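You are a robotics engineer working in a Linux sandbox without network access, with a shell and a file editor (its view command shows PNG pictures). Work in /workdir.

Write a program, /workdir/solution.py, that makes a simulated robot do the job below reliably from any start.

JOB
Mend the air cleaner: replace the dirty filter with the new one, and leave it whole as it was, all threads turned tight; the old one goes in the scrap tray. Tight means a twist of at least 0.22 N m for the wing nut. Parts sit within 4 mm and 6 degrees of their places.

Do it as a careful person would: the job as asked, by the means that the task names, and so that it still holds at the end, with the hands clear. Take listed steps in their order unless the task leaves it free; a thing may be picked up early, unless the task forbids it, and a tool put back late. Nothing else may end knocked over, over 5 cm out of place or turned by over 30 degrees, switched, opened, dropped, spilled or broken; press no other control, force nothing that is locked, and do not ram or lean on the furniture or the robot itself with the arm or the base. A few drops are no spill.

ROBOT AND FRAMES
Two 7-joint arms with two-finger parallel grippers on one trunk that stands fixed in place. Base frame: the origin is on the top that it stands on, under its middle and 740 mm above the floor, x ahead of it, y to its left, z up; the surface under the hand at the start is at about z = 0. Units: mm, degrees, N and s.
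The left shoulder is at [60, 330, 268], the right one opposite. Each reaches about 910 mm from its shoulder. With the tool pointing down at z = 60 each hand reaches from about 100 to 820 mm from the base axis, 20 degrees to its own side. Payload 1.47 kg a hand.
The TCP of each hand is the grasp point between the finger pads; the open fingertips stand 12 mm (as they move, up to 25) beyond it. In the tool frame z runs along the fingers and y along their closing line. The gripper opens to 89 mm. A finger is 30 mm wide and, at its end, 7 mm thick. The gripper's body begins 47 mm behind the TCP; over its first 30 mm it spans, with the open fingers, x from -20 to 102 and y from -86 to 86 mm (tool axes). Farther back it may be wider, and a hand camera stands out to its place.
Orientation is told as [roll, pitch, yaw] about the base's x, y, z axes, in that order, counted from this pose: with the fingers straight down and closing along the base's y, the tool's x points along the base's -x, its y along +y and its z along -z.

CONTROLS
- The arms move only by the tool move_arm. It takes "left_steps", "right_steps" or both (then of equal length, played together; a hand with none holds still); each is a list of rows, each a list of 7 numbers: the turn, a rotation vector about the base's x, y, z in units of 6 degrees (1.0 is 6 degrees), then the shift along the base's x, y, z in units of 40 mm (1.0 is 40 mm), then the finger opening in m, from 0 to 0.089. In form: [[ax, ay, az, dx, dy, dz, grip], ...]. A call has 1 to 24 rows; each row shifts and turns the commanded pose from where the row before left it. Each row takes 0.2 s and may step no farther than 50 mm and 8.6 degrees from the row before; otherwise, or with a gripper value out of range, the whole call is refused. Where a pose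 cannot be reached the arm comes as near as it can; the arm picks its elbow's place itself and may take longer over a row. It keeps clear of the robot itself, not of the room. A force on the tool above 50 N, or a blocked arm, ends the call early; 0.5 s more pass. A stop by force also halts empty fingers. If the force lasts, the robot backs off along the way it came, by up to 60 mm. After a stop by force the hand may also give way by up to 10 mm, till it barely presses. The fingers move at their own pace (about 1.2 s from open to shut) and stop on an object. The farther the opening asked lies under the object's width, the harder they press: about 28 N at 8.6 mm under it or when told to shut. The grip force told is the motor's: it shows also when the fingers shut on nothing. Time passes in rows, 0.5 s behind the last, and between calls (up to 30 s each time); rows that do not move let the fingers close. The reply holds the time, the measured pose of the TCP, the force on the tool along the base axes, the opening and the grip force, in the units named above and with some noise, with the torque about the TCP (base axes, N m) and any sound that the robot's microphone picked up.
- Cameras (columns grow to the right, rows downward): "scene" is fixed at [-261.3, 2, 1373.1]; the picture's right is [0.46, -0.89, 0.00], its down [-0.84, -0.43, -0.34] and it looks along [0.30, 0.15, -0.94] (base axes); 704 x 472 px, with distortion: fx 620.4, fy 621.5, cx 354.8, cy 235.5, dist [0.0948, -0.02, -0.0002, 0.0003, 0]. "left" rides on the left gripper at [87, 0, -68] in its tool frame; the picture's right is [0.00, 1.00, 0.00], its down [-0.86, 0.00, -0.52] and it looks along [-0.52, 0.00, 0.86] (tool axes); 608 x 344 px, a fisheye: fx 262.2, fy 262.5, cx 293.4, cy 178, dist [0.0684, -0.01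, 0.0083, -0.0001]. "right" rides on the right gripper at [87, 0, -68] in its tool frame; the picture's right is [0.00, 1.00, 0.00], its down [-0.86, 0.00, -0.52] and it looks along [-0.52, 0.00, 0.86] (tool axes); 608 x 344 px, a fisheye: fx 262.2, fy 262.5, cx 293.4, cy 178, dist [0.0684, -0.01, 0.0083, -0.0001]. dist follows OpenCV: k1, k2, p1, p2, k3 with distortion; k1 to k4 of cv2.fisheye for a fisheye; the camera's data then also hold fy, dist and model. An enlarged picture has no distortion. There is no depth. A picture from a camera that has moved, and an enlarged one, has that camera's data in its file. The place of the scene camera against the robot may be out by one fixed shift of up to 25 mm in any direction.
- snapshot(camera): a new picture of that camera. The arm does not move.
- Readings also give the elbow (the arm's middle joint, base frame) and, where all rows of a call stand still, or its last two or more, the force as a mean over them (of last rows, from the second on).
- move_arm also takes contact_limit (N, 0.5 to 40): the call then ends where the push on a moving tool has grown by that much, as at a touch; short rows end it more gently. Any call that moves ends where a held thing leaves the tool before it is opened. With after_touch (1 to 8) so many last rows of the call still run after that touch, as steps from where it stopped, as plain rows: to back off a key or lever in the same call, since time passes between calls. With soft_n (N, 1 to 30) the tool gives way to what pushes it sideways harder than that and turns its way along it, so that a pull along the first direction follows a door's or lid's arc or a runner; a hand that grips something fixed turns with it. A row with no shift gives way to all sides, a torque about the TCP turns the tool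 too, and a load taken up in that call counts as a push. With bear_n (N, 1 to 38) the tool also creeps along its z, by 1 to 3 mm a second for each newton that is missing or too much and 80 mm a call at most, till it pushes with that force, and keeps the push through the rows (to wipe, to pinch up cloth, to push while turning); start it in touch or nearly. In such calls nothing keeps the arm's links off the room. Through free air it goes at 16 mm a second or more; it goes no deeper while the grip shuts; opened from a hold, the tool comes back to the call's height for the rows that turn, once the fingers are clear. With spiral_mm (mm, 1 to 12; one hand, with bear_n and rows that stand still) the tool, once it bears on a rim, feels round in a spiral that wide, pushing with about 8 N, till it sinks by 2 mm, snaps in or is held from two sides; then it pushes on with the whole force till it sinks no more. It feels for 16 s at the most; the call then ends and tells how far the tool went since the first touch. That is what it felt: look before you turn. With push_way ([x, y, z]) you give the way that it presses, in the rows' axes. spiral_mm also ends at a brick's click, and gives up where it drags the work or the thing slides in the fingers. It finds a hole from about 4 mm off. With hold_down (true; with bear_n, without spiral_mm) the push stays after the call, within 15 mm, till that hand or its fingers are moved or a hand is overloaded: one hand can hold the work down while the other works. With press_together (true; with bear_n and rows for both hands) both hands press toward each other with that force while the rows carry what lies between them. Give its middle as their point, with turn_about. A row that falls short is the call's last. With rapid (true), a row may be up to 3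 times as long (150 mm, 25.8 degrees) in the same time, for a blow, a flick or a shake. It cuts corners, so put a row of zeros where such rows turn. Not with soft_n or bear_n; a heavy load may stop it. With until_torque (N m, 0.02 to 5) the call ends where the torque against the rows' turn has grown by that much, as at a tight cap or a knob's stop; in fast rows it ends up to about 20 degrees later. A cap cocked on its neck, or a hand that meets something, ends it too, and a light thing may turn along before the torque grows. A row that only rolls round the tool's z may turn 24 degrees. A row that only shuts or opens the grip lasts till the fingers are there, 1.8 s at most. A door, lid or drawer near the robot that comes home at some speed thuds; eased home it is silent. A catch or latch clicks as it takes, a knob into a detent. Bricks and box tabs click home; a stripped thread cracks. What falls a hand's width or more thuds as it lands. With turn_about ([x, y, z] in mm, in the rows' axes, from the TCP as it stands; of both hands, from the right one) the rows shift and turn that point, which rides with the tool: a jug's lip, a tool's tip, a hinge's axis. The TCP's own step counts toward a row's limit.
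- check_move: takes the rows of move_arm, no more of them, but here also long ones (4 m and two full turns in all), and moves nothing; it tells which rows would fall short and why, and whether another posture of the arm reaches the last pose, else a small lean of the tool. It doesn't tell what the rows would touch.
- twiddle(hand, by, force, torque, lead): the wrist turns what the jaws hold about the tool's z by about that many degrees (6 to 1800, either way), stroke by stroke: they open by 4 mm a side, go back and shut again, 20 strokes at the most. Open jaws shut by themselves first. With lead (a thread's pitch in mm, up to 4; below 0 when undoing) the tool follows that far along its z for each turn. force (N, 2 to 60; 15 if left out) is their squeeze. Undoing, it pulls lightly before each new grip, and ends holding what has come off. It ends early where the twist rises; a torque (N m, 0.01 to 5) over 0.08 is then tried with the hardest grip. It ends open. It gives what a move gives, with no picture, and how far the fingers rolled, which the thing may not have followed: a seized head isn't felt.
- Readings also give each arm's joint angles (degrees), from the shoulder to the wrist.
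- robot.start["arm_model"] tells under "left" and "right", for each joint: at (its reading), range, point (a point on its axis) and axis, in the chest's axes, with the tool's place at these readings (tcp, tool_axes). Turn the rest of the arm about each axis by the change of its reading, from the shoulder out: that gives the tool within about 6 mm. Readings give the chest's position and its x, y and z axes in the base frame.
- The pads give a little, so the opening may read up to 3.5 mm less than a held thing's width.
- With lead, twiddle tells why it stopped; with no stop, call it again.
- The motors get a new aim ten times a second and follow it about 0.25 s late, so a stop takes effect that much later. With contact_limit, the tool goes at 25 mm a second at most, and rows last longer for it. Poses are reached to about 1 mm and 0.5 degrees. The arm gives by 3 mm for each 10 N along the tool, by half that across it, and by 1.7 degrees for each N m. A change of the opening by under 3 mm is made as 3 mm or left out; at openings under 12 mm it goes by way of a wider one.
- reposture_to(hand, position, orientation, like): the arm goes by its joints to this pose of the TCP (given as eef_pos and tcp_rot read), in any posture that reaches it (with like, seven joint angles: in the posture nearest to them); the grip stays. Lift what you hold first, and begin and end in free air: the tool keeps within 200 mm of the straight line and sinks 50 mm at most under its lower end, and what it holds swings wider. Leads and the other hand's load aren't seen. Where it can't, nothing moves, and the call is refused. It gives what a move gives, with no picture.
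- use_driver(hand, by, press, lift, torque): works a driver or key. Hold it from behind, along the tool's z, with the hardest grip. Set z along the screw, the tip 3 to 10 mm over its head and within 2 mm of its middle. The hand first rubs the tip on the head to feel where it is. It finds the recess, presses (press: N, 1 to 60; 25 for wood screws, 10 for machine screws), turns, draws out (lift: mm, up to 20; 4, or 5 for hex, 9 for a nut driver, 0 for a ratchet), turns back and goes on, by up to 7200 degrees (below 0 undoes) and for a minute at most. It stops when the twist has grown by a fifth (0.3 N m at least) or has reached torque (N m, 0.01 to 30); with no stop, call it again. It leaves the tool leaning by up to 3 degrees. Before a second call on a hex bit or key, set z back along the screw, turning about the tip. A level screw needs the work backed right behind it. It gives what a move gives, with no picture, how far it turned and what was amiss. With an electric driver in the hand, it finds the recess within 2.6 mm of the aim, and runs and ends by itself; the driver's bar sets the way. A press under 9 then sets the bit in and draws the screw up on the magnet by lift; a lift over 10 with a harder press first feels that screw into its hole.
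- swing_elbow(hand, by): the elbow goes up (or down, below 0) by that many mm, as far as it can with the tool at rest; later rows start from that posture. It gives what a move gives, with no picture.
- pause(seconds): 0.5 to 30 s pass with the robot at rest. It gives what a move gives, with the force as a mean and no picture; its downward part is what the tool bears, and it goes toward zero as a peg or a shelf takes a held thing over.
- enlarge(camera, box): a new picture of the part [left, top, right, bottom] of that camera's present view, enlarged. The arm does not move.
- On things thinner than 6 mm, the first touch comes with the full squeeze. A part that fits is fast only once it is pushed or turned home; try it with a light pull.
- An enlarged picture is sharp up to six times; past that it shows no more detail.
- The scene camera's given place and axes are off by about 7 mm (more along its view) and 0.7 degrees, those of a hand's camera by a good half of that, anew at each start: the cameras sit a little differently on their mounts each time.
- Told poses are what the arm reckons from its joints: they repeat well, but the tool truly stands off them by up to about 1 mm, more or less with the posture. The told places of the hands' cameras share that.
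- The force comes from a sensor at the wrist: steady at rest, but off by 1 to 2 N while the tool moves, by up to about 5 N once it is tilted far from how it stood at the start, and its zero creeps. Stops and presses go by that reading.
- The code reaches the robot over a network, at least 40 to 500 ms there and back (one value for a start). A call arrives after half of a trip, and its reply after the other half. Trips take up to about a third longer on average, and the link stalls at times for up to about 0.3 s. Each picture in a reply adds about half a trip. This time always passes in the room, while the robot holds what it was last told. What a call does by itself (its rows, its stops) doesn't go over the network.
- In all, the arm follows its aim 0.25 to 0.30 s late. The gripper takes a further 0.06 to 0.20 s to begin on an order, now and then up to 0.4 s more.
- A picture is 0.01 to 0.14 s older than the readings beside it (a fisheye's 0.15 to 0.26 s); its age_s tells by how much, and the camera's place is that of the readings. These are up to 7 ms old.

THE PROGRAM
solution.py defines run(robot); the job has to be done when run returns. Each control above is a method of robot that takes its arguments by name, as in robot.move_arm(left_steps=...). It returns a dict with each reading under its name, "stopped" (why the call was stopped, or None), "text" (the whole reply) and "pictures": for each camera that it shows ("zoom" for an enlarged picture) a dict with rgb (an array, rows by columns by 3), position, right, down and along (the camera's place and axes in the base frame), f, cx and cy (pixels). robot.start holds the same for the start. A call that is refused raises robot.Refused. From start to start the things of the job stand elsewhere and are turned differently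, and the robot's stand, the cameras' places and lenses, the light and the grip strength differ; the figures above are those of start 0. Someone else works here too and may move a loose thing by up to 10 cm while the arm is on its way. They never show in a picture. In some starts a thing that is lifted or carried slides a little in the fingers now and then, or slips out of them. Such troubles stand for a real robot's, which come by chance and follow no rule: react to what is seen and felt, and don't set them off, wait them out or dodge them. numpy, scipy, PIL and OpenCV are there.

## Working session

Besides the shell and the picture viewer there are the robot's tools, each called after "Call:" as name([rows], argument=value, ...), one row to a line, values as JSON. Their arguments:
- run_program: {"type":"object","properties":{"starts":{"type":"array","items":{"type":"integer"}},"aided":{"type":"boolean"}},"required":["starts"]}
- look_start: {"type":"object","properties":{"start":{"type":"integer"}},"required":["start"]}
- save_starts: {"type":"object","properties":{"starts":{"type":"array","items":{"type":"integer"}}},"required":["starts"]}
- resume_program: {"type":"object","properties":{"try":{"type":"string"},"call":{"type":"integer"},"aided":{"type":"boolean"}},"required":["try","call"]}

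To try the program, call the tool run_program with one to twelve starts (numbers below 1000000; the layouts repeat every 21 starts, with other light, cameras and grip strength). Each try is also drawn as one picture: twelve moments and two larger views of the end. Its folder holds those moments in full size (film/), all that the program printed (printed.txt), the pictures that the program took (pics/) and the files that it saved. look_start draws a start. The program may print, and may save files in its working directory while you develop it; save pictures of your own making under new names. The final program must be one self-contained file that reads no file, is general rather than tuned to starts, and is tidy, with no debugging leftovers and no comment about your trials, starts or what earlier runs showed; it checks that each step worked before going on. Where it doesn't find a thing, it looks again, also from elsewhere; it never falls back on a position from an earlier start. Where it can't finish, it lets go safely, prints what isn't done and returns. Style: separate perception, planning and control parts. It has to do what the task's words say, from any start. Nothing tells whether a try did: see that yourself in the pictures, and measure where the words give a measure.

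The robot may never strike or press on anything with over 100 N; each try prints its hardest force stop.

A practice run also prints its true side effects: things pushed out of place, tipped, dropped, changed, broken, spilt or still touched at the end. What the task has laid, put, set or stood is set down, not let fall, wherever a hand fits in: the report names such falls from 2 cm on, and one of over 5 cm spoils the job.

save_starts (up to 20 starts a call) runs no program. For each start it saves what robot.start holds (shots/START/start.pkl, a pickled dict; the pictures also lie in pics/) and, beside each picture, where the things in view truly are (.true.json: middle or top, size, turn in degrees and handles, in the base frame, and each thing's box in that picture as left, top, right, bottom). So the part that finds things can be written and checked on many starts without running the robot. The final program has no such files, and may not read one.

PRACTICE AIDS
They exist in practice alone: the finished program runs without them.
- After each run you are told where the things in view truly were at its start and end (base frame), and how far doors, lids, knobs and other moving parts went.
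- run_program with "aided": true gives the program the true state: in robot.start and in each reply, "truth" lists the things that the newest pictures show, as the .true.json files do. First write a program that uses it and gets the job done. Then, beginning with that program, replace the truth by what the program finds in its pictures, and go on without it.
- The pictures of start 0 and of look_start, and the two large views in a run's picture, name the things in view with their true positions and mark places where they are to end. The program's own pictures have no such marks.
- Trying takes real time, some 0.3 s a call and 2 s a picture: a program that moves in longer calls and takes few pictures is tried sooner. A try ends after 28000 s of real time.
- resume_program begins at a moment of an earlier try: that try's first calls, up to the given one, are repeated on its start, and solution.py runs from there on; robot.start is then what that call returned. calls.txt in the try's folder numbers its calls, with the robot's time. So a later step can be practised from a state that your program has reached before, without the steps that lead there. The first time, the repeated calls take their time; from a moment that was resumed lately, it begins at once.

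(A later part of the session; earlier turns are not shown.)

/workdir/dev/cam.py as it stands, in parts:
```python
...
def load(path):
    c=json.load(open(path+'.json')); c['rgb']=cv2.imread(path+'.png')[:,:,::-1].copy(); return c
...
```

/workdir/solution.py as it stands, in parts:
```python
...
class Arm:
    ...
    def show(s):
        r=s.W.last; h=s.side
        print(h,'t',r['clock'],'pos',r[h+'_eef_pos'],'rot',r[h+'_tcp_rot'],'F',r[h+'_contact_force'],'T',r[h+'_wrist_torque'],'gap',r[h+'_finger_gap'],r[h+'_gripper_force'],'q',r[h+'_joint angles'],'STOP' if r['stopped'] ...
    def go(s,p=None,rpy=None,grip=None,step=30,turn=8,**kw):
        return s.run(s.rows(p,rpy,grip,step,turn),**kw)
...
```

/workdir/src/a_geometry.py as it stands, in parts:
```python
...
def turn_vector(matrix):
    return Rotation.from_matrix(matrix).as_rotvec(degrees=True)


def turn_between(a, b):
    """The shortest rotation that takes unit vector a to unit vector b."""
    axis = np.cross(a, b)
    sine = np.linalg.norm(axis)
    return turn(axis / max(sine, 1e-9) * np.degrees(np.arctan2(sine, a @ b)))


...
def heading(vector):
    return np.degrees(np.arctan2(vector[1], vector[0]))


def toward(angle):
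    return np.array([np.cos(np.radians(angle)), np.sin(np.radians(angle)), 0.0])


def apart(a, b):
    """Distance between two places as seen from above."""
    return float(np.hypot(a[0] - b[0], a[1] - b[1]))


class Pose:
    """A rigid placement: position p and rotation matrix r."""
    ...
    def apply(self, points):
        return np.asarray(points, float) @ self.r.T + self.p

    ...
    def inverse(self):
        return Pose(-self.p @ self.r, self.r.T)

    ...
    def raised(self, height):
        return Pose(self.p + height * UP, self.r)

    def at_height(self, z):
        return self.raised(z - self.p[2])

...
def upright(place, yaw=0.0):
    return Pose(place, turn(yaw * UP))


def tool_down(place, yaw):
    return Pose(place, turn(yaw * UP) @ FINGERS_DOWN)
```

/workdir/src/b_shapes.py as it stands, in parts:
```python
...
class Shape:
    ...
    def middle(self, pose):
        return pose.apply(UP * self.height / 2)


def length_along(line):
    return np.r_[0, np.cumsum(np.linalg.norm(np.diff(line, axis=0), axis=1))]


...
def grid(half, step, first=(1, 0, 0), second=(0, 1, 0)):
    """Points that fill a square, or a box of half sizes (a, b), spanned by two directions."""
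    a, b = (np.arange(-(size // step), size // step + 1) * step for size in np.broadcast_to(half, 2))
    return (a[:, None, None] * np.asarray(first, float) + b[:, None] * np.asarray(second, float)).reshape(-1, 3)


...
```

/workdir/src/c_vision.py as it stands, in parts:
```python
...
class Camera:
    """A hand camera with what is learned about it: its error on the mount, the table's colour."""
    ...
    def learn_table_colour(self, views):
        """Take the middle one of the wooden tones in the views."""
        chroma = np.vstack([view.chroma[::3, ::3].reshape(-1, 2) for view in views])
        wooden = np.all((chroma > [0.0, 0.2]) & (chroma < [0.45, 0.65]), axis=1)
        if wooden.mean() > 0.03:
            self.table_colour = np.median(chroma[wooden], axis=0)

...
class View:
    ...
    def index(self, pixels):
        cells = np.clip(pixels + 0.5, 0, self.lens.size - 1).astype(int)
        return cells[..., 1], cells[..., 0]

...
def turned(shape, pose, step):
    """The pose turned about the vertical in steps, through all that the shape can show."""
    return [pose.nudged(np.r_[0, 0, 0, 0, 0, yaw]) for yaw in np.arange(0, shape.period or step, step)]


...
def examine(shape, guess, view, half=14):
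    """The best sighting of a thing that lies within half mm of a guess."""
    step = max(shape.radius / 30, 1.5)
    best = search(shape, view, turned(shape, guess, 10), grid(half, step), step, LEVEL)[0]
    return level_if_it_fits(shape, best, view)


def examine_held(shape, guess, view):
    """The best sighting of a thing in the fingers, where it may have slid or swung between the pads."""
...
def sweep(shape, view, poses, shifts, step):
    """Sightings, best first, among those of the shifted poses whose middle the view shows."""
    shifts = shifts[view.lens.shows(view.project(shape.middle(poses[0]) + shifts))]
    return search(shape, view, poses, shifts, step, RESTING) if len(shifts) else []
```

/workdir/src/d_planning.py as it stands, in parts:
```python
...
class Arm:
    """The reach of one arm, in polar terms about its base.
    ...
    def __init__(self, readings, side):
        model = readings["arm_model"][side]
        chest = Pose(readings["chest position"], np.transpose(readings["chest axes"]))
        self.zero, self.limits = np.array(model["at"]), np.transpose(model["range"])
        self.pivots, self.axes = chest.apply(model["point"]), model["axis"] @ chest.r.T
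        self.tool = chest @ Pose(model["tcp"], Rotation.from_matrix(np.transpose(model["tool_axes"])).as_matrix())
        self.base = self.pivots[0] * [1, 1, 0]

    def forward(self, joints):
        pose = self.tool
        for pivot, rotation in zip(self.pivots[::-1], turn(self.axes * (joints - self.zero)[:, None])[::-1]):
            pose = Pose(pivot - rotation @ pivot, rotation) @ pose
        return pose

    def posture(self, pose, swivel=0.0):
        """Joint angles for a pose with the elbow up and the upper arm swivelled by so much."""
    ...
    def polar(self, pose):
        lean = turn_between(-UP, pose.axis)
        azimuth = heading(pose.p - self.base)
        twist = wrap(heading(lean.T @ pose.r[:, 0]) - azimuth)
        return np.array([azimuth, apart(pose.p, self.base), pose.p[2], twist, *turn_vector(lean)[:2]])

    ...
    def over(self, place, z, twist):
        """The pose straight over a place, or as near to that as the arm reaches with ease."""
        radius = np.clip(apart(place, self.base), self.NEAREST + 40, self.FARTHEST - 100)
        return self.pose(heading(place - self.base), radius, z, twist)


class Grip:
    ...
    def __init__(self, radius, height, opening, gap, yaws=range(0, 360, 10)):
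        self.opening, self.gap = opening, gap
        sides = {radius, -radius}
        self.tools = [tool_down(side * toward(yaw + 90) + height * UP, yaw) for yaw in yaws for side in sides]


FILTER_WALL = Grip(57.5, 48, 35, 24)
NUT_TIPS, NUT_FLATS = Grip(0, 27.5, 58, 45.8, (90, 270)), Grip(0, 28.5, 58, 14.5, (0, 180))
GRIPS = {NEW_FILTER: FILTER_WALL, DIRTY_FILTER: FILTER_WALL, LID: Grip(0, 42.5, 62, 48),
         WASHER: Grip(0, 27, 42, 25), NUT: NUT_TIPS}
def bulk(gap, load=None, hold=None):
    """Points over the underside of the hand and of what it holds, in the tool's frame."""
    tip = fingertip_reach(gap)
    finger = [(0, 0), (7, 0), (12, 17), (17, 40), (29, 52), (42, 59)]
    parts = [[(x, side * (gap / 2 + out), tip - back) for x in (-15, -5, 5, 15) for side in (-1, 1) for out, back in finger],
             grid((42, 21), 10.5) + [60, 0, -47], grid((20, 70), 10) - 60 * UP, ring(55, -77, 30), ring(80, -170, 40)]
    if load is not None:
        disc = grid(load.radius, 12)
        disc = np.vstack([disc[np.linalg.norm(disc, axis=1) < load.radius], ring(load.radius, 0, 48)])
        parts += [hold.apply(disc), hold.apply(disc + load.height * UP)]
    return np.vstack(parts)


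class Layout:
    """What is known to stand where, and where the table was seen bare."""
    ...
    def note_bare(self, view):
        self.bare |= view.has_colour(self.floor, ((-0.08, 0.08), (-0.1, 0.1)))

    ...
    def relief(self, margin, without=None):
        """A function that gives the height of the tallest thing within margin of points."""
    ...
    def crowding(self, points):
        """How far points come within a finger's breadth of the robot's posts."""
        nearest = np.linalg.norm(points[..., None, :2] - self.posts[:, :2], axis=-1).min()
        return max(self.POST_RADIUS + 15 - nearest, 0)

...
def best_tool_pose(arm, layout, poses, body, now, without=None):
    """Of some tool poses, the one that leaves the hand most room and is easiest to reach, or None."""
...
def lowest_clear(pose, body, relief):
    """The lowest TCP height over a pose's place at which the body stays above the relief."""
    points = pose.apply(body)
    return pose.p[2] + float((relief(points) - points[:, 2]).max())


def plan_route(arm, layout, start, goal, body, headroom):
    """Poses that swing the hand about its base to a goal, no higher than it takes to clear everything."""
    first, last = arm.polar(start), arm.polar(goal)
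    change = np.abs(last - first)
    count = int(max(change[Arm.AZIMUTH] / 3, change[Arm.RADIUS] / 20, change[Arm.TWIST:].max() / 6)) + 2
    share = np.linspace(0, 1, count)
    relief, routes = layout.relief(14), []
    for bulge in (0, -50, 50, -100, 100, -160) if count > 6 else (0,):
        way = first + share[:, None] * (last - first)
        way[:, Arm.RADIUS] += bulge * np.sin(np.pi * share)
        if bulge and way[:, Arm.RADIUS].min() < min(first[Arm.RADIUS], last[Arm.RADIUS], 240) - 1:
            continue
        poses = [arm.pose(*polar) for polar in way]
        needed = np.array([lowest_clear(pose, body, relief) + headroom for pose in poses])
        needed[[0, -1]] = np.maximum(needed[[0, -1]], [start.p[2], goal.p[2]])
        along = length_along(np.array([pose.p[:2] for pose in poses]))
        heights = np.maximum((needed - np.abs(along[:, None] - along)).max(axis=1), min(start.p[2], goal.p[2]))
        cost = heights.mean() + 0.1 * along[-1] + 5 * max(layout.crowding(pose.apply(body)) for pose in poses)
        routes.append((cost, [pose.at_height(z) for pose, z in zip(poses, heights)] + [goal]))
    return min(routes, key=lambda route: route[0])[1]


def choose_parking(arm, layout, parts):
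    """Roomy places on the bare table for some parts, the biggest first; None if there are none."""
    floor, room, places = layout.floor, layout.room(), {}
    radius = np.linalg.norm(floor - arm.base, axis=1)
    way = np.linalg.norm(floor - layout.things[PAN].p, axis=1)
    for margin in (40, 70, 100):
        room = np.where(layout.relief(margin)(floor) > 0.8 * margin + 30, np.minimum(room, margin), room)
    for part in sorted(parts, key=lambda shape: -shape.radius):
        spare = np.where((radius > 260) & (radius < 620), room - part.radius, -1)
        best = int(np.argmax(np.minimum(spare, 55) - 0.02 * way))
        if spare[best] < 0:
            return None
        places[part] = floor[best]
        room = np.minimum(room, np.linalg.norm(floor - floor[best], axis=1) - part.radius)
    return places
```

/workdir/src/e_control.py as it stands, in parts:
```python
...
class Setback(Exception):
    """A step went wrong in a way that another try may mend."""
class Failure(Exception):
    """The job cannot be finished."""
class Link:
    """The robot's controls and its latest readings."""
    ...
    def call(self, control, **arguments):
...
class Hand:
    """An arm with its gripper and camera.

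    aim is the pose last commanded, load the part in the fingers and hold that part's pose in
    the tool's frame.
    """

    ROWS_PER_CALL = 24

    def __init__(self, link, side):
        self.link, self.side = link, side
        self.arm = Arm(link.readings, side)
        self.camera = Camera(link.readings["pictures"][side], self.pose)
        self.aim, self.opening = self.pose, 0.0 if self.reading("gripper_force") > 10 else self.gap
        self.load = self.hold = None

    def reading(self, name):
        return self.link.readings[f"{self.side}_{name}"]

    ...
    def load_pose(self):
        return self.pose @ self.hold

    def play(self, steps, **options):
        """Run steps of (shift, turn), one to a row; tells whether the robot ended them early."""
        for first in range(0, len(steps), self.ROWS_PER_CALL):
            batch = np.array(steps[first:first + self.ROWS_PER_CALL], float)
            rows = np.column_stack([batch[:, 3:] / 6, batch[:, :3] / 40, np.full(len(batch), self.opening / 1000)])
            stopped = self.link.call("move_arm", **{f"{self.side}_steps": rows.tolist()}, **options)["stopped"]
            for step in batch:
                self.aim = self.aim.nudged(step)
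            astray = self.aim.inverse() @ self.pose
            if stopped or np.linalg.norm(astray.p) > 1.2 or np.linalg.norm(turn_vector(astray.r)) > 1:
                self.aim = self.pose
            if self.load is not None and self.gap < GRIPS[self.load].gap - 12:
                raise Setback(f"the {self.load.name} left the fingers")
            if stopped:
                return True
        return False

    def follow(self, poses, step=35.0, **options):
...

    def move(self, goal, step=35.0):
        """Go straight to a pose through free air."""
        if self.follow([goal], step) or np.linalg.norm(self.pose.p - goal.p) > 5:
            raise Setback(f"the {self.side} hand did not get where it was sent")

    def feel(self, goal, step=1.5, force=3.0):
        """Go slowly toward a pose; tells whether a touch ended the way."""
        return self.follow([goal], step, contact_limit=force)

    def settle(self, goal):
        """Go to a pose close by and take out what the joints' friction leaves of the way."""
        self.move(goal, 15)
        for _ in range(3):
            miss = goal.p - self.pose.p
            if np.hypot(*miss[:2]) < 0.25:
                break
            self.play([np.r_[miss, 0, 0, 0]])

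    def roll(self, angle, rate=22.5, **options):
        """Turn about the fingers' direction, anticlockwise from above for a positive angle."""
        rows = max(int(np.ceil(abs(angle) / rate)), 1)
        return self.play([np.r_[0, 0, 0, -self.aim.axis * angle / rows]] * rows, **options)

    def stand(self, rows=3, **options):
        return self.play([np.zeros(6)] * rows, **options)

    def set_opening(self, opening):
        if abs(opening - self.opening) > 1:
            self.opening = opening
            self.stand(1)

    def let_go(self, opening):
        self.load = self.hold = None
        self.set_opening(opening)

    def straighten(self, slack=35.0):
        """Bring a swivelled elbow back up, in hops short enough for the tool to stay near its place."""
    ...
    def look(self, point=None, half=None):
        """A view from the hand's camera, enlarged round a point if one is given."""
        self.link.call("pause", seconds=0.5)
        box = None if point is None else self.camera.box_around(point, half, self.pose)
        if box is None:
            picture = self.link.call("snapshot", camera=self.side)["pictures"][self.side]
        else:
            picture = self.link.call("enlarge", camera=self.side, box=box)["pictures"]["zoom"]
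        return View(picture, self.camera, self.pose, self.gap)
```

```bash
cd /workdir; python3 - <<'EOF'
s=open('src/d_planning.py').read()
s=s.replace("finger = [(0, 0), (7, 0), (12, 17), (17, 40), (29, 52), (42, 59)]","finger = [(0, 0), (7, 0), (12, 17), (17, 42), (25, 52), (33, 58)]")
open('src/d_planning.py','w').write(s)
s=open('src/e_control.py').read()
s=s.replace('''            astray = self.aim.inverse() @ self.pose
            if stopped or np.linalg.norm(astray.p) > 1.2 or np.linalg.norm(turn_vector(astray.r)) > 1:
                self.aim = self.pose
''','''            if stopped and "contact_limit" in options:
                way = batch[0, :3] / np.linalg.norm(batch[0, :3])
                self.aim = Pose(self.aim.p + way * (way @ (self.pose.p - self.aim.p)), self.aim.r)
            elif stopped or "bear_n" in options:
                self.aim = self.pose
''')
a=s.index('    def move(self, goal'); b=s.index('    def feel(')
s=s[:a]+'''    def move(self, *poses, step=35.0):
        """Go through some poses in free air."""
        stopped = self.follow(poses, step)
        astray = self.aim.inverse() @ self.pose
        if np.linalg.norm(astray.p) > 1.0 or np.linalg.norm(turn_vector(astray.r)) > 0.8:
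            self.aim = self.pose
        if stopped or np.linalg.norm(self.pose.p - poses[-1].p) > 6:
            raise Setback(f"the {self.side} hand did not get where it was sent")

'''+s[b:]
s=s.replace('self.move(goal, 15)','self.move(goal, step=15)')
s=s.replace('''    def set_opening(self''','''    def push(self):
        """The mean force on the resting tool, counted from what it bore in free air."""
        self.stand()
        return np.array(self.reading("contact_force")) - self.idle_force

    def ease(self):
        """Give way to what pushes the tool until hardly any force is left."""
        for _ in range(3):
            force = self.push()
            if np.linalg.norm(force) < 1.5:
                break
            self.play([np.r_[force * self.GIVE, 0, 0, 0]])

    def set_opening(self''')
s=s.replace('''    ROWS_PER_CALL = 24
''','''    ROWS_PER_CALL = 24
    GIVE = np.array([0.15, 0.15, 0.3])
''')
s=s.replace('''        self.load = self.hold = None

    def reading''','''        self.load = self.hold = None
        self.idle_force = np.zeros(3)

    def reading''')
s=s.replace('''        self.link.call("pause", seconds=0.5)
''','''        self.link.call("pause", seconds=0.5)
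        self.idle_force = np.array(self.reading("contact_force"))
''')
open('src/e_control.py','w').write(s)
EOF
cat > src/f_skills.py <<'EOF'
# ======================================================================================
# Control: finding, taking and setting down
# ======================================================================================

class Worker:
    """The skills of one hand among the things on the table."""

    def __init__(self, hand, layout, azimuths, rest):
        self.hand, self.arm, self.layout = hand, hand.arm, layout
        self.rest_pose = self.arm.pose(*rest)
        self.lookouts = [self.arm.base + radius * toward(azimuth) for radius in (220, 390, 560)
                         for azimuth in np.arange(*azimuths, np.degrees(170 / radius))]

    def clear_of(self, pose, margin, headroom):
        """The pose at the height where hand and load pass over all that is within margin."""
        return pose.at_height(lowest_clear(pose, self.hand.body, self.layout.relief(margin)) + headroom)

    def travel(self, goal):
        hand = self.hand
        headroom, step = (40, 40) if hand.load is None else (16, 25)
        hand.move(*plan_route(self.arm, self.layout, hand.aim, goal, hand.body, headroom), step=step)
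        hand.straighten()

    def stand_over(self, place, z, twist):
        goal = self.arm.over(place, z, twist)
        self.travel(goal.at_height(max(z, self.clear_of(goal, 20, 30).p[2])))

    def withdraw(self):
        self.travel(self.rest_pose)
        self.hand.straighten(slack=8)

    def plan_tool(self, poses, opening, twists=None, without=None):
        if twists is not None:
            poses = [pose for pose in poses if twists[0] <= self.arm.polar(pose)[Arm.TWIST] < twists[1]]
        best = poses and best_tool_pose(self.arm, self.layout, poses, bulk(opening), self.hand.aim, without)
        if not best:
            raise Setback(f"there is no room for the {self.hand.side} hand")
        return best

    def guesses(self, part):
        """Where a part may be: where it was last, then what looks like it round there, then anywhere."""
        last = self.layout.things.pop(part, None)
        spots = self.lookouts
        if last is not None:
            yield last
            spots = [last.p, *sorted(spots, key=lambda spot: apart(spot, last.p))]
        for spot in spots:
            try:
                self.stand_over(spot, 230, np.clip(self.hand.twist, -80, 80))
            except Setback:
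                continue
            view = self.hand.look(spot, 125 + part.radius)
            step = 3 if part.radius < 30 else 5
            shifts = grid(125, step) + spot * [1, 1, 0]
            sightings = sweep(part, view, turned(part, upright([0, 0, 0]), 15), shifts, step)
            yield from (sighting.pose for sighting in sightings[:2] if sighting.quality > LIKELY)

    def find(self, part, grip=None, twists=None):
        """Hover over a part, turned as for gripping it, and measure how it lies."""
        grip, things = grip or GRIPS[part], self.layout.things
        for guess in self.guesses(part):
            for _ in range(3):
                things[part] = guess
                grasp = self.plan_tool([guess @ tool for tool in grip.tools], grip.opening, twists, part)
                self.travel(grasp.raised(35 + 0.6 * part.radius))
                self.hand.set_opening(grip.opening)
                sighting = examine(part, guess, self.hand.look(part.middle(guess), part.radius + 24))
                if sighting.quality < SURE:
                    break
                things[part] = sighting.pose
                if np.linalg.norm(sighting.pose.p - guess.p) < 8:
                    return sighting.pose
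                guess = sighting.pose
            del things[part]
        raise Failure(f"the {part.name} is nowhere to be seen")

    def calibrate(self, part, z):
        """Look at a part that stands level at height z from several sides; gives its place."""
        for _ in range(3):
            guess, views = upright(self.layout.things[part].p).at_height(z), []
            for above, twist in ((200, -80), (110, -80), (110, 10), (110, 100)):
                self.stand_over(guess.p, z + part.height + above, twist)
                views.append(self.hand.look(part.middle(guess), part.radius + 24))
            pose = self.hand.camera.calibrate(part, guess, views)
            if pose is not None:
                self.layout.things[part] = pose
                return pose.p
            self.find(part)
        raise Failure(f"the {self.hand.side} camera's views of the {part.name} do not agree")

    def grasp(self, part, grip=None, twists=None):
        """Shut the fingers on a part that has just been found."""
        hand, grip, pose = self.hand, grip or GRIPS[part], self.layout.things[part]
        grasp = self.plan_tool([pose @ tool for tool in grip.tools], grip.opening, twists, part)
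        ready = Pose(grasp.apply(-UP * (part.height + 32 - grip.height)), grasp.r)
        if np.linalg.norm(turn_vector(ready.r @ hand.aim.r.T)) > 25:
            self.travel(ready)
        hand.set_opening(grip.opening)
        hand.settle(ready)
        for _ in range(2):
            if not hand.feel(grasp, step=2.5, force=4):
                break
        if np.linalg.norm(hand.pose.p - grasp.p) > 2.5:
            raise Setback(f"the fingers met something on their way round the {part.name}")
        self.shut(part, grip)

    def shut(self, part, grip):
        self.hand.set_opening(0)
        if abs(self.hand.gap - grip.gap) > 3:
            self.release(grip.opening)
            raise Setback(f"the fingers did not shut on the {part.name} as they should")

    def lift(self, part):
        """Raise a gripped part until it is clear of what it sat on."""
        hand = self.hand
        hand.load, hand.hold = part, hand.pose.inverse() @ self.layout.things.pop(part)
        clear = self.clear_of(hand.aim, 6, 10)
        for _ in range(3):
            if not hand.feel(clear, step=4, force=12):
                return
        raise Setback(f"the {part.name} does not come free")

    def check_hold(self):
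        """Measure how the load sits in the fingers."""
        hand, part = self.hand, self.hand.load
        view = hand.look(part.middle(hand.load_pose), part.radius + 18)
        sighting = examine_held(part, hand.load_pose, view)
        if sighting.quality > LIKELY:
            hand.hold = hand.pose.inverse() @ sighting.pose
        return view

    def carry(self, place, twists=None):
        """Bring the load level over a place; gives the tool's pose for setting it there and the view."""
        hand, part = self.hand, self.hand.load
        targets = [upright(place, yaw) @ hand.hold.inverse() for yaw in range(0, 360, 10)]
        tool = self.plan_tool(targets, GRIPS[part].opening, twists)
        self.travel(self.clear_of(tool, 36, 14))
        for _ in range(2):
            view = self.check_hold()
            held = hand.load_pose
            tool = Pose(place, turn_between(held.axis, UP) @ held.r) @ hand.hold.inverse()
            hand.settle(self.clear_of(tool, 8, 6))
            if held.tilt < 4:
                break
        return tool, view

    def lower(self, tool):
        """Lower the load until it touches; gives how far that is above the tool's pose."""
        hand = self.hand
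        for _ in range(4):
            before = hand.pose.p[2]
            if not hand.feel(hand.aim.at_height(tool.p[2] - 6)):
                raise Setback(f"the {hand.load.name} found nothing to rest on")
            if hand.pose.p[2] < tool.p[2] + 2 or hand.pose.p[2] > before - 1:
                break
        return hand.pose.p[2] - tool.p[2]

    def set_down(self, tool):
        """Lower the load onto its place, feeling for the stud if it catches, and let go."""
        hand, part = self.hand, self.hand.load
        if self.lower(tool) > 2.5 and apart(hand.load_pose.p, self.layout.things[PAN].p) < 10:
            hand.stand(6, bear_n=6, spiral_mm=4)
            hand.ease()
            self.lower(tool)
        if hand.pose.p[2] > tool.p[2] + 3:
            raise Setback(f"the {part.name} stopped short of its place")
        self.release(GRIPS[part].opening)

    def release(self, opening):
        hand = self.hand
        if hand.load is not None:
            self.layout.things[hand.load] = hand.load_pose
        hand.let_go(opening)
        hand.move(Pose(hand.aim.apply(-35 * UP), hand.aim.r), step=15)

    def recover(self):
        """After a setback, note what the fingers hold and get up into free air."""
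        hand = self.hand
        part, pose = hand.load, hand.load and hand.load_pose
        hand.load = None
        hand.stand()
        if part is not None and hand.gap > 4:
            hand.load = part
        elif part is not None:
            self.layout.things[part] = upright(pose.p).at_height(self.layout.relief(0)(pose.p))
        elif hand.opening == 0:
            hand.set_opening(min(hand.gap + 14, 89))
        hand.follow([hand.aim.raised(20)], step=10)


EOF
sed -i 's/        self.opening, self.gap = opening, gap\n        sides/XX/' src/d_planning.py
python3 - <<'EOF'
s=open('/workdir/src/d_planning.py').read()
s=s.replace('''        self.opening, self.gap = opening, gap
        sides''','''        self.height, self.opening, self.gap = height, opening, gap
        sides''')
open('/workdir/src/d_planning.py','w').write(s)
EOF
cat > src/g_job.py <<'EOF'
# ======================================================================================
# Control: the job
# ======================================================================================

class Job:
    """The steps of the filter change, each checked before the next begins."""

    TRIES = 7
    THREAD_PITCH = 1.0
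    STROKE = (-80.0, 100.0)
    TIGHT = 0.45

    def __init__(self, robot):
        link = Link(robot)
        left, right = Hand(link, "left"), Hand(link, "right")
        self.layout = Layout([left.arm.base, right.arm.base, link.readings["chest position"]])
        self.left = Worker(left, self.layout, (-50, 100), rest=(126, 320, 520, 140))
        self.right = Worker(right, self.layout, (-5, 90), rest=(8, 345, 260, 0))
        self.parking, self.stud = {}, None

    def steps(self):
        return [("find the things", self.survey),
                ("take off the wing nut", lambda: self.park(NUT)),
                ("take off the washer", lambda: self.park(WASHER)),
                ("take off the lid", lambda: self.park(LID)),
                ("put the dirty filter in the scrap tray", self.scrap_filter),
                ("seat the new filter", self.seat_new_filter),
                ("put the lid back", lambda: self.seat(self.right, LID)),
                ("put the washer back", lambda: self.seat(self.right, WASHER)),
                ("screw the wing nut tight", self.fit_nut),
                ("take the hands away", self.right.withdraw)]

    def persist(self, worker, attempt):
        """Repeat an attempt until it reports success."""
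        trouble = "it would not stay as it was put"
        for _ in range(self.TRIES):
            try:
                if attempt():
                    return
            except Setback as setback:
                trouble = str(setback)
                print(f"  {trouble}; trying again")
                worker.recover()
        raise Failure(trouble)

    def place_of(self, part):
        return self.stud * [1, 1, 0] + SEAT[part] * UP

    def on_stud(self, pose):
        return apart(pose.p, self.stud) < 3 and pose.tilt < 10 and pose.p[2] < STUD_TOP + 1

    # ---- finding the things

    def survey(self):
        for worker in (self.left, self.right):
            worker.hand.move(worker.hand.aim.at_height(max(worker.hand.aim.p[2], 400)))
        self.left.withdraw()
        for lookout in ((50, 426), (20, 400), (70, 380)):
            self.look_round(self.right, lookout)
            self.parking = LID in self.layout.things and choose_parking(
                self.right.arm, self.layout, self.layout.things[LID].p, (LID, NUT, WASHER))
            if self.parking and TRAY in self.layout.things and LEAFLET in self.layout.things:
                break
        if not self.parking or TRAY not in self.layout.things:
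            raise Failure("the air cleaner, the scrap tray or room for the parts was not seen")
        self.layout.things[PAN] = self.layout.things[LID].at_height(0)
        self.stud = self.right.calibrate(LID, SEAT[LID])
        self.layout.things[PAN] = upright(self.stud).at_height(0)
        for part in (DIRTY_FILTER, WASHER, NUT):
            self.layout.things[part] = upright(self.place_of(part))

    def look_round(self, worker, lookout):
        hand, layout, views = worker.hand, self.layout, []
        for twist in (130, 40, -50, -135):
            worker.travel(worker.arm.pose(*lookout, 400, twist))
            views.append(hand.look())
        hand.camera.learn_table_colour(views)
        for view in views:
            layout.note_bare(view)
        for shape, z, step, yaws in ((LID, SEAT[LID], 5, [0]), (NEW_FILTER, 0, 5, [0]),
                                     (TRAY, 0, 9, range(0, 90, 6)), (LEAFLET, 0, 13, range(-40, 41, 5))):
            if shape not in layout.things:
                poses, shifts = [upright([0, 0, z], yaw) for yaw in yaws], grid((290, 520), step) + [320, 170, 0]
                sightings = [found for view in views for found in sweep(shape, view, poses, shifts, step)]
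                best = max(sightings, key=lambda sighting: sighting.quality)
                if best.quality > LIKELY:
                    layout.things[shape] = best.pose

    # ---- moving the parts

    def take(self, worker, part):
        if part is NUT and self.on_stud(self.layout.things[NUT]):
            self.unscrew()
        else:
            worker.grasp(part)
        worker.lift(part)

    def move_part(self, worker, part, place, slack):
        """Bring a part to a place and see that it stands there, level and within slack mm."""
        def attempt():
            if worker.hand.load is None:
                pose = worker.find(part)
                if apart(pose.p, place) < slack and abs(pose.p[2] - place[2]) < 2.5 and pose.tilt < 4:
                    return True
                self.take(worker, part)
            worker.set_down(worker.carry(place)[0])
            return False
        self.persist(worker, attempt)

    def park(self, part):
        self.move_part(self.right, part, self.parking[part], 40)

    def seat(self, worker, part, slack=2.5):
        self.move_part(worker, part, self.place_of(part), slack)

    def scrap_filter(self):
        self.move_part(self.right, DIRTY_FILTER, self.layout.things[TRAY].p + TRAY_FLOOR * UP, 25)

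    def seat_new_filter(self):
        left = self.left
        self.right.withdraw()
        left.stand_over(self.layout.things[NEW_FILTER].p if NEW_FILTER in self.layout.things else left.lookouts[0], 330, 60)
        left.hand.camera.learn_table_colour([left.hand.look()])
        left.find(NEW_FILTER)
        left.calibrate(NEW_FILTER, 0)
        self.seat(left, NEW_FILTER, 5)
        left.withdraw()
        self.seat(self.right, NEW_FILTER)

    # ---- the wing nut

    def grip_on_stud(self, grip, twists):
        nut = self.layout.things[NUT]
        self.layout.things[NUT] = upright([*self.stud[:2], nut.p[2]], heading(nut.r[:, 0]))
        self.right.grasp(NUT, grip, twists)
        self.right.hand.ease()

    def regrip(self, half_turn):
        """Open, turn back by half a turn and take the wing tips again, following the thread's rise."""
        hand = self.right.hand
        hand.let_go(NUT_TIPS.opening)
        hand.roll(-half_turn)
        hand.play([np.r_[UP * self.THREAD_PITCH * half_turn / 360, 0, 0, 0]])
        self.right.shut(NUT, NUT_TIPS)

    def thread_holds(self):
        """Pull lightly at the gripped nut."""
        hand = self.right.hand
        pull = np.r_[UP * (2.0 + hand.GIVE[2] * hand.push()[2]), 0, 0, 0]
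        hand.play([pull])
        holds = hand.push()[2] < -2
        hand.play([np.r_[-2.0 * UP, 0, 0, 0]])
        return holds

    def unscrew(self):
        """Undo the nut that has just been found on the stud, and keep it in the fingers."""
        right, hand, (low, high) = self.right, self.right.hand, self.STROKE
        if self.layout.things[NUT].p[2] < SEAT[NUT] + 1.5:
            self.grip_on_stud(NUT_FLATS, (-115, 65))
            hand.roll(80, rate=6)
            right.release(NUT_FLATS.opening)
            right.find(NUT, twists=self.STROKE)
        self.grip_on_stud(NUT_TIPS, self.STROKE)
        hold = hand.pose.inverse() @ self.layout.things[NUT]
        for _ in range(40):
            hand.roll(high - hand.twist, rate=18)
            self.layout.things[NUT] = hand.pose @ hold
            if abs(hand.gap - NUT_TIPS.gap) > 3:
                raise Setback("the fingers slipped off the wings")
            if not self.thread_holds():
                return
            self.regrip(high - low)
        raise Setback("the wing nut does not come off")

    def start_thread(self):
        """Press the nut lightly on the stud and turn it until the thread has taken."""
        hand, (low, high) = self.right.hand, self.STROKE
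        for _ in range(5):
            hand.stand(6, bear_n=5, soft_n=1)
            hand.roll(low - hand.twist, rate=15, bear_n=5, soft_n=1)
            if self.thread_holds():
                return
            self.regrip(low - high)
        raise Setback("the thread does not take")

    def spin_down(self):
        """Run the gripped nut down until it meets the washer, and let go."""
        hand, (low, high) = self.right.hand, self.STROKE
        hold = hand.hold
        for _ in range(40):
            if hand.twist < low + 20:
                self.regrip(low - high)
                hand.ease()
            met = hand.roll(low - hand.twist, rate=15, until_torque=0.12)
            self.layout.things[NUT] = hand.pose @ hold
            if met or abs(hand.gap - NUT_TIPS.gap) > 3:
                break
        self.right.release(NUT_TIPS.opening)

    def tighten(self):
        """Turn the nut by its flats; tells whether it then withstands the torque of a tight nut."""
        hand = self.right.hand
        self.grip_on_stud(NUT_FLATS, (-30, 150))
        torque = 0.0
        while hand.twist > -130 and torque < self.TIGHT:
            if hand.roll(-18, rate=1.5, until_torque=self.TIGHT):
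                hand.roll(-1)
            hand.stand()
            torque = hand.reading("wrist_torque")[2]
        hand.roll(4)
        self.right.release(NUT_FLATS.opening)
        print(f"  the wing nut takes {torque:.2f} N m")
        return torque >= self.TIGHT

    def fit_nut(self):
        right, hand = self.right, self.right.hand

        def attempt():
            if hand.load is None:
                nut = right.find(NUT)
                if self.on_stud(nut) and nut.p[2] < SEAT[NUT] + 1.5:
                    return self.tighten() and self.on_stud(right.find(NUT))
                if self.on_stud(nut):
                    self.grip_on_stud(NUT_TIPS, self.STROKE)
                    hand.hold = hand.pose.inverse() @ self.layout.things[NUT]
                else:
                    self.take(right, NUT)
            if hand.load is not None:
                tool, _ = right.carry(self.place_of(NUT), twists=(self.STROKE[1] - 10, self.STROKE[1] + 1))
                right.lower(tool)
            hold = hand.hold
            self.start_thread()
            hand.hold = hold
            self.spin_down()
            return False
        self.persist(right, attempt)

    # ---- giving up

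    def let_go_safely(self):
        """Set down whatever is still held where it is, and raise the hands."""
        for worker in (self.left, self.right):
            hand = worker.hand
            try:
                if hand.load is not None:
                    hand.feel(hand.aim.at_height(15), step=3)
                worker.release(min(hand.gap + 14, 89))
                hand.move(hand.aim.raised(80))
            except Setback as setback:
                print(f"  {setback}")


def run(robot):
    job = Job(robot)
    steps = job.steps()
    for number, (name, step) in enumerate(steps):
        try:
            step()
        except (Failure, Setback) as reason:
            job.let_go_safely()
            print(f"Stopped, because {reason}. Not done: " + "; ".join(name for name, _ in steps[number:]) + ".")
            return
        print(f"Done: {name}.")
EOF
python3 - <<'EOF'
s=open('/workdir/src/d_planning.py').read()
s=s.replace('def choose_parking(arm, layout, parts):','def choose_parking(arm, layout, work, parts):').replace('floor - layout.things[PAN].p','floor - work')
open('/workdir/src/d_planning.py','w').write(s)
EOF
cat > dev/hooks.py <<'EOF'


# ---------------- development hooks (not part of the final program)
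import time as _time, functools as _ft
np.set_printoptions(precision=1,suppress=True,linewidth=200)
_N=[0]; _TRUTH={}
_TN={'new filter':'new filter','dirty filter':'dirty filter','lid':'air cleaner lid','washer':'sealing washer','wing nut':'wing nut','scrap tray':'scrap tray','leaflet':'air cleaner leaflet'}
_call=Link.call
def _logged(self,control,**a):
    _N[0]+=1
    r=_call(self,control,**a)
    t=r.get('truth')
    if t is not None:
        _TRUTH.clear(); _TRUTH.update({x['name']:x for x in (t['things'] if isinstance(t,dict) else t)})
    if control in('move_arm','reposture_to'):
        h=a.get('hand') or ('left' if 'left_steps' in a else 'right')
        extra=' | '.join(l for l in r['text'].split('\n') if l and not l.startswith(('left_','right_','chest','clock','right joints')))
        opts={k:v for k,v in a.items() if k in('contact_limit','bear_n','spiral_mm','until_torque')}
        print(f"      #{_N[0]} {h[0]} {'REPOS' if control[0]=='r' else len(a[h+'_steps'])} {opts or ''} p{r[h+'_eef_pos']} r{r[h+'_tcp_rot']} F{r[h+'_contact_force']} T{r[h+'_wrist_torque'][2]} g{r[h+'_finger_gap']} q{np.round(r[h+'_joint angles']).astype(int).tolist()} {extra[:200]}")
    return r
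Link.call=_logged
def _tr(shape):
    t=_TRUTH.get(_TN.get(shape.name))
    return '' if t is None else f"  TRUE {t['centre']} z{t.get('foot_top_z')} tilt {t.get('tilt')} yaw {t.get('yaw')}"
def _d(s): return f'{s.pose.p.round(2)} tilt {s.pose.tilt:.1f} yaw {heading(s.pose.r[:,0]):.0f} q {s.quality:.2f}'
def _wrapv(name):
    f=globals()[name]
    def g(shape,*a,**k):
        t=_time.process_time(); s=f(shape,*a,**k)
        txt=_d(s) if isinstance(s,Sighting) else ' / '.join(_d(x) for x in s[:2])
        print(f'   @{_N[0]} {name} {shape.name}: {txt} ({_time.process_time()-t:.1f}s){_tr(shape)}'); return s
    globals()[name]=g
for _n in('examine','examine_held','sweep'): _wrapv(_n)
_cal=Camera.calibrate
def _cal2(self,shape,guess,views):
    p=_cal(self,shape,guess,views); print('   calib',None if p is None else p.p.round(2).tolist(),self.correction.p,turn_vector(self.correction.r).round(2).tolist(),'colour',self.table_colour.round(2).tolist(),[(fit(shape,p,v,LEVEL).pose.p-p.p).round(1).tolist() for v in views] if p else ''); return p
Camera.calibrate=_cal2
_cp=choose_parking
def choose_parking(*a):
    r=_cp(*a); print('   parking',r and {k.name:v[:2].tolist() for k,v in r.items()}); return r
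EOF
cat > dev/mk.sh <<'EOF'
#!/bin/bash
cd /workdir; cat src/*.py > solution.py; [ "$1" = final ] || cat dev/hooks.py >> solution.py; [ -n "$2" ] && cat $2 >> solution.py; python3 -c "import solution" && wc -l solution.py
EOF
chmod +x dev/mk.sh; dev/mk.sh
cat > dev/t5.py <<'EOF'
exec(open('/workdir/dev/t.py').read())
S=pickle.load(open('/workdir/shots/0/start.pkl','rb'))
class R: start=S
j=Job(R); h=j.right.hand; a=h.arm
print(a.polar(h.pose), a.forward(np.array(S['right_joint angles'])).p, j.left.arm.polar(j.left.hand.pose))
t=time.time(); print(a.posture(tool_down([157,170,130],-90)), j.left.arm.posture(j.left.rest_pose), j.left.rest_pose.p,time.time()-t)
L=j.layout; L.things={PAN:upright([157,170,0]),TRAY:upright([217,-110,0]),LEAFLET:upright([457,49,0]),DIRTY_FILTER:upright([157,170,15])}
t=time.time(); g=j.right.plan_tool([L.things[DIRTY_FILTER]@x for x in FILTER_WALL.tools],35,None,DIRTY_FILTER); print(g.p,a.polar(g),time.time()-t)
t=time.time(); g=j.left.plan_tool([L.things[DIRTY_FILTER]@x for x in FILTER_WALL.tools],35,None,DIRTY_FILTER); print(g.p,j.left.arm.polar(g),time.time()-t)
hold=tool_down([0,0,42],0).inverse()
t=time.time(); r=plan_route(a,L,tool_down([157,170,160],-90),tool_down([500,-285,56],-170),bulk(48,LID,hold),16); print(np.array([p.p for p in r]),time.time()-t)
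EOF
python3 dev/t5.py
```

```text
1376 solution.py
[ 50.83 515.82 328.   129.07   0.     0.  ] [385.61  69.4  327.26] [ 24.13 267.14 384.1  155.87   0.     0.  ]
[ 79.02  14.05  -0.   116.26   0.    49.69 -10.99] [-126.01  -18.21   -0.     85.4    -0.    112.82  139.99] [-128.19  588.89  520.  ] 0.017526865005493164
[157.  112.5  63. ] [ 77.62 453.03  63.   102.38   0.     0.  ] 0.043540000915527344
[185.75 120.2   63.  ] [-59.04 244.65  63.    89.04   0.     0.  ] 0.0446314811706543
[[ 157.    170.    163.  ]
 [ 176.94  142.33  163.  ]
 [ 194.41  114.28  163.  ]
 [ 209.55   86.33  163.  ]
 [ 222.56   58.9   132.64]
 [ 233.71   32.38  123.  ]
 [ 243.31    7.08  117.  ]
 [ 251.7   -16.74  117.  ]
 [ 259.26  -38.9    98.  ]
 [ 266.37  -59.28  103.7 ]
 [ 273.41  -77.87  123.57]
 [ 280.76  -94.69  141.93]
 [ 288.74 -109.88  159.09]
 [ 297.66 -123.61  175.46]
 [ 307.76 -136.11  191.54]
 [ 319.23 -147.69  207.84]
 [ 332.2  -158.66  224.82]
 [ 346.7  -169.36  242.84]
 [ 362.72 -180.17  262.16]
 [ 380.14 -191.42  282.9 ]
 [ 398.79 -203.48  305.11]
 [ 418.43 -216.64  319.23]
 [ 438.75 -231.18  319.23]
 [ 459.4  -247.33  319.23]
 [ 479.96 -265.23  319.23]
 [ 500.   -285.    291.08]
 [ 500.   -285.     56.  ]] 0.03183317184448242
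```

```bash
cd /workdir; python3 - <<'EOF'
s=open('/workdir/src/d_planning.py').read()
a=s.index('def plan_route'); b=s.index('def choose_parking')
s=s[:a]+'''def polar_ways(first, last):
    """Smooth ways from one polar pose to another: the direct one and some that bend round things."""
    change = np.abs(last - first)
    for lead, bend in [(0.5, 0)] + [(lead, bend) for lead in (0, 0.5, 1) for bend in (-360, -240, -120, 120)]:
        if abs(bend) > 12 * change[Arm.AZIMUTH]:
            continue
        control = (first + last) / 2
        control[Arm.AZIMUTH] = first[Arm.AZIMUTH] + lead * (last - first)[Arm.AZIMUTH]
        control[Arm.RADIUS] += bend
        count = max(change[Arm.AZIMUTH] / 3, (change[Arm.RADIUS] + abs(bend)) / 20, change[Arm.TWIST:].max() / 6)
        share = np.linspace(0, 1, int(count) + 2)[:, None]
        way = (1 - share) ** 2 * first + 2 * share * (1 - share) * control + share ** 2 * last
        if way[:, Arm.RADIUS].min() > min(first[Arm.RADIUS], last[Arm.RADIUS], 240) - 1:
            yield way


def plan_route(arm, layout, start, goal, body, headroom):
    """Poses that swing the hand about its base to a goal, no higher than it takes to clear everything."""
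    reliefs, routes = [(layout.relief(16), 0), (layout.relief(6), 45)], []
    for way in polar_ways(arm.polar(start), arm.polar(goal)):
        poses = [arm.pose(*polar) for polar in way]
        along = length_along(np.array([pose.p[:2] for pose in poses]))
        cost = 0.08 * along[-1] + 5 * max(layout.crowding(pose.apply(body)) for pose in poses)
        for relief, price in reliefs:
            needed = np.array([lowest_clear(pose, body, relief) + headroom for pose in poses])
            needed[[0, -1]] = np.maximum(needed[[0, -1]], [start.p[2], goal.p[2]])
            heights = np.maximum((needed - np.abs(along[:, None] - along)).max(axis=1), min(start.p[2], goal.p[2]))
            routes.append((cost + price + (heights.mean() + heights.max()) / 2, poses, heights))
    _, poses, heights = min(routes, key=lambda route: route[0])
    return [pose.at_height(z) for pose, z in zip(poses, heights)] + [goal]


'''+s[b:]
open('/workdir/src/d_planning.py','w').write(s)
EOF
python3 dev/t5.py; dev/mk.sh
```

```text
[ 50.83 515.82 328.   129.07   0.     0.  ] [385.61  69.4  327.26] [ 24.13 267.14 384.1  155.87   0.     0.  ]
[ 79.02  14.05  -0.   116.26   0.    49.69 -10.99] [-126.01  -18.21   -0.     85.4    -0.    112.82  139.99] [-128.19  588.89  520.  ] 0.019127607345581055
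[157.  112.5  63. ] [ 77.62 453.03  63.   102.38   0.     0.  ] 0.045450448989868164
[185.75 120.2   63.  ] [-59.04 244.65  63.    89.04   0.     0.  ] 0.043365478515625
[[ 157.    170.    163.  ]
 [ 197.76  128.75  163.  ]
 [ 230.52   87.47  163.  ]
 [ 256.25   47.23  123.  ]
 [ 276.01    8.81  117.  ]
 [ 290.8   -27.25  135.66]
 [ 301.61  -60.59  156.85]
 [ 309.35  -91.03  170.97]
 [ 314.86 -118.53  178.03]
 [ 318.88 -143.15  185.09]
 [ 322.08 -165.03  185.09]
 [ 325.   -184.35  185.09]
 [ 328.14 -201.35  185.09]
 [ 331.89 -216.24  178.03]
 [ 336.58 -229.27  178.03]
 [ 342.49 -240.65  165.21]
 [ 349.82 -250.57  163.91]
 [ 358.77 -259.18  156.85]
 [ 369.46 -266.6   156.85]
 [ 382.01 -272.9   149.79]
 [ 396.51 -278.1   134.38]
 [ 413.02 -282.19  117.38]
 [ 431.59 -285.07   98.58]
 [ 452.27 -286.64   77.84]
 [ 475.07 -286.69   58.  ]
 [ 500.   -285.     58.  ]
 [ 500.   -285.     56.  ]] 0.07658529281616211
1386 solution.py
```

Call:
run_program(starts=[0], aided=true)

```text
start 0: the program ran to its end; ended at 463 s after 304 calls; force stops 0; side effects: none; picture: runs/019_start0/film.png
truly, at the start (base frame, mm): new filter middle [114.0, 497.0, 25.0], turned -4.0 degrees; air cleaner lid middle [157.0, 170.0, 71.0], turned -90.0 degrees; sealing washer middle [157.0, 170.0, 91.0], turned -90.0 degrees; wing nut middle [157.0, 170.0, 107.0], turned -90.0 degrees; cleaner scrap top [217.0, -110.0, 4.0], turned -90.0 degrees; air cleaner leaflet middle [510.0, 110.0, 133.0], turned -88.0 degrees; scrap tray middle [217.0, -110.0, 20.0], turned -90.0 degrees
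truly, at the end (base frame, mm): new filter middle [114.0, 497.0, 25.0], turned -4.0 degrees; air cleaner lid middle [470.0, -259.0, 16.0], turned -162.0 degrees; sealing washer middle [301.0, 61.0, 5.0], turned -139.0 degrees; wing nut middle [310.0, 172.0, 12.0], turned -71.0 degrees; dirty filter middle [157.0, 170.0, 40.0], turned -90.0 degrees; cleaner scrap top [217.0, -110.0, 4.0], turned -90.0 degrees; scrap tray middle [217.0, -110.0, 20.0], turned -90.0 degrees; air cleaner leaflet middle [510.0, 110.0, 133.0], turned -88.0 degrees
, -0.2, -136.4] F[-0.1, 0.3, -0.2] T0.0 g34.5 q[66, 12, 8, 125, -3, 43, 32] 
      #293 r 1  p[197.5, 126.6, 97.2] r[0.3, -0.1, -136.3] F[0.0, 0.1, -0.1] T0.01 g34.5 q[66, 12, 8, 125, -3, 43, 32] 
      #294 r 1  p[198.1, 128.3, 96.1] r[0.4, -0.1, -136.3] F[0.2, 0.4, -0.1] T0.0 g34.5 q[66, 13, 8, 125, -3, 43, 32] 
      #295 r 1  p[197.3, 127.8, 97.2] r[0.3, -0.1, -136.3] F[0.2, 0.4, 0.0] T0.0 g34.5 q[66, 12, 8, 125, -3, 43, 32] 
      #296 r 14 {'contact_limit': 4} p[197.4, 127.7, 66.6] r[0.2, -0.1, -136.3] F[0.3, -0.5, 0.6] T0.04 g34.5 q[66, 16, 8, 126, -4, 38, 32] stopped in row 14 (right hand): the force on the tool changed by as much as was asked; the commanded pose now lies on the row's line, as far along as the tool got
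      #297 r 2 {'contact_limit': 4} p[197.5, 127.9, 66.8] r[0.3, -0.1, -136.3] F[0.2, -0.2, 0.2] T0.02 g34.5 q[66, 16, 8, 126, -4, 38, 32] stopped in row 1 (right hand): the force on the tool changed by as much as was asked; the commanded pose now lies on the row's line, as far along as the tool got
  the fingers met something on their way round the dirty filter; trying again
      #298 r 3  p[197.5, 127.9, 66.8] r[0.3, -0.1, -136.3] F[0.3, 0.0, 0.4] T0.03 g34.5 q[66, 16, 8, 126, -4, 38, 32] 
      #299 r 2  p[197.0, 126.7, 86.5] r[0.3, -0.1, -136.3] F[0.3, 0.2, -0.4] T0.01 g34.5 q[65, 13, 8, 126, -3, 41, 32] 
      #300 l 3  p[-127.9, 588.6, 554.9] r[0.1, -0.1, 86.1] F[0.8, -0.1, 0.0] T0.0 g88.7 q[-121, -13, -3, 74, -1, 119, 141] left joints allow a turn about the tool's z of: [330.0, -30.0]
      #301 l 3  p[-128.1, 588.5, 622.9] r[0.2, -0.1, 86.1] F[0.5, -0.1, 0.0] T0.0 g88.7 q[-122, 10, -6, 27, 2, 143, 139] left hand out of reach, approached as far as the arm can: row 3 (row 3: the arm is stretched; short by 12.0 mm and 0.0 degrees) | left joints allow a turn about the tool's z of: [320.0, -30.0]
  the left hand did not get where it was sent
      #302 r 1  p[197.0, 127.3, 86.4] r[0.4, -0.1, -136.3] F[0.3, 0.3, -0.2] T0.01 g48.4 q[65, 14, 8, 125, -3, 41, 32] 
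      #303 r 3  p[197.4, 127.6, 121.7] r[0.3, -0.1, -136.4] F[0.1, 0.5, -0.3] T0.01 g48.4 q[65, 10, 9, 124, -2, 47, 31] 
      #304 r 3  p[197.6, 127.8, 202.1] r[0.3, -0.1, -136.4] F[0.2, 0.5, -0.5] T0.01 g48.4 q[64, 3, 10, 118, -1, 59, 30] 
Stopped, because the fingers met something on their way round the dirty filter. Not done: put the dirty filter in the scrap tray; seat the new filter; put the lid back; put the washer back; screw the wing nut tight; take the hands away.
```

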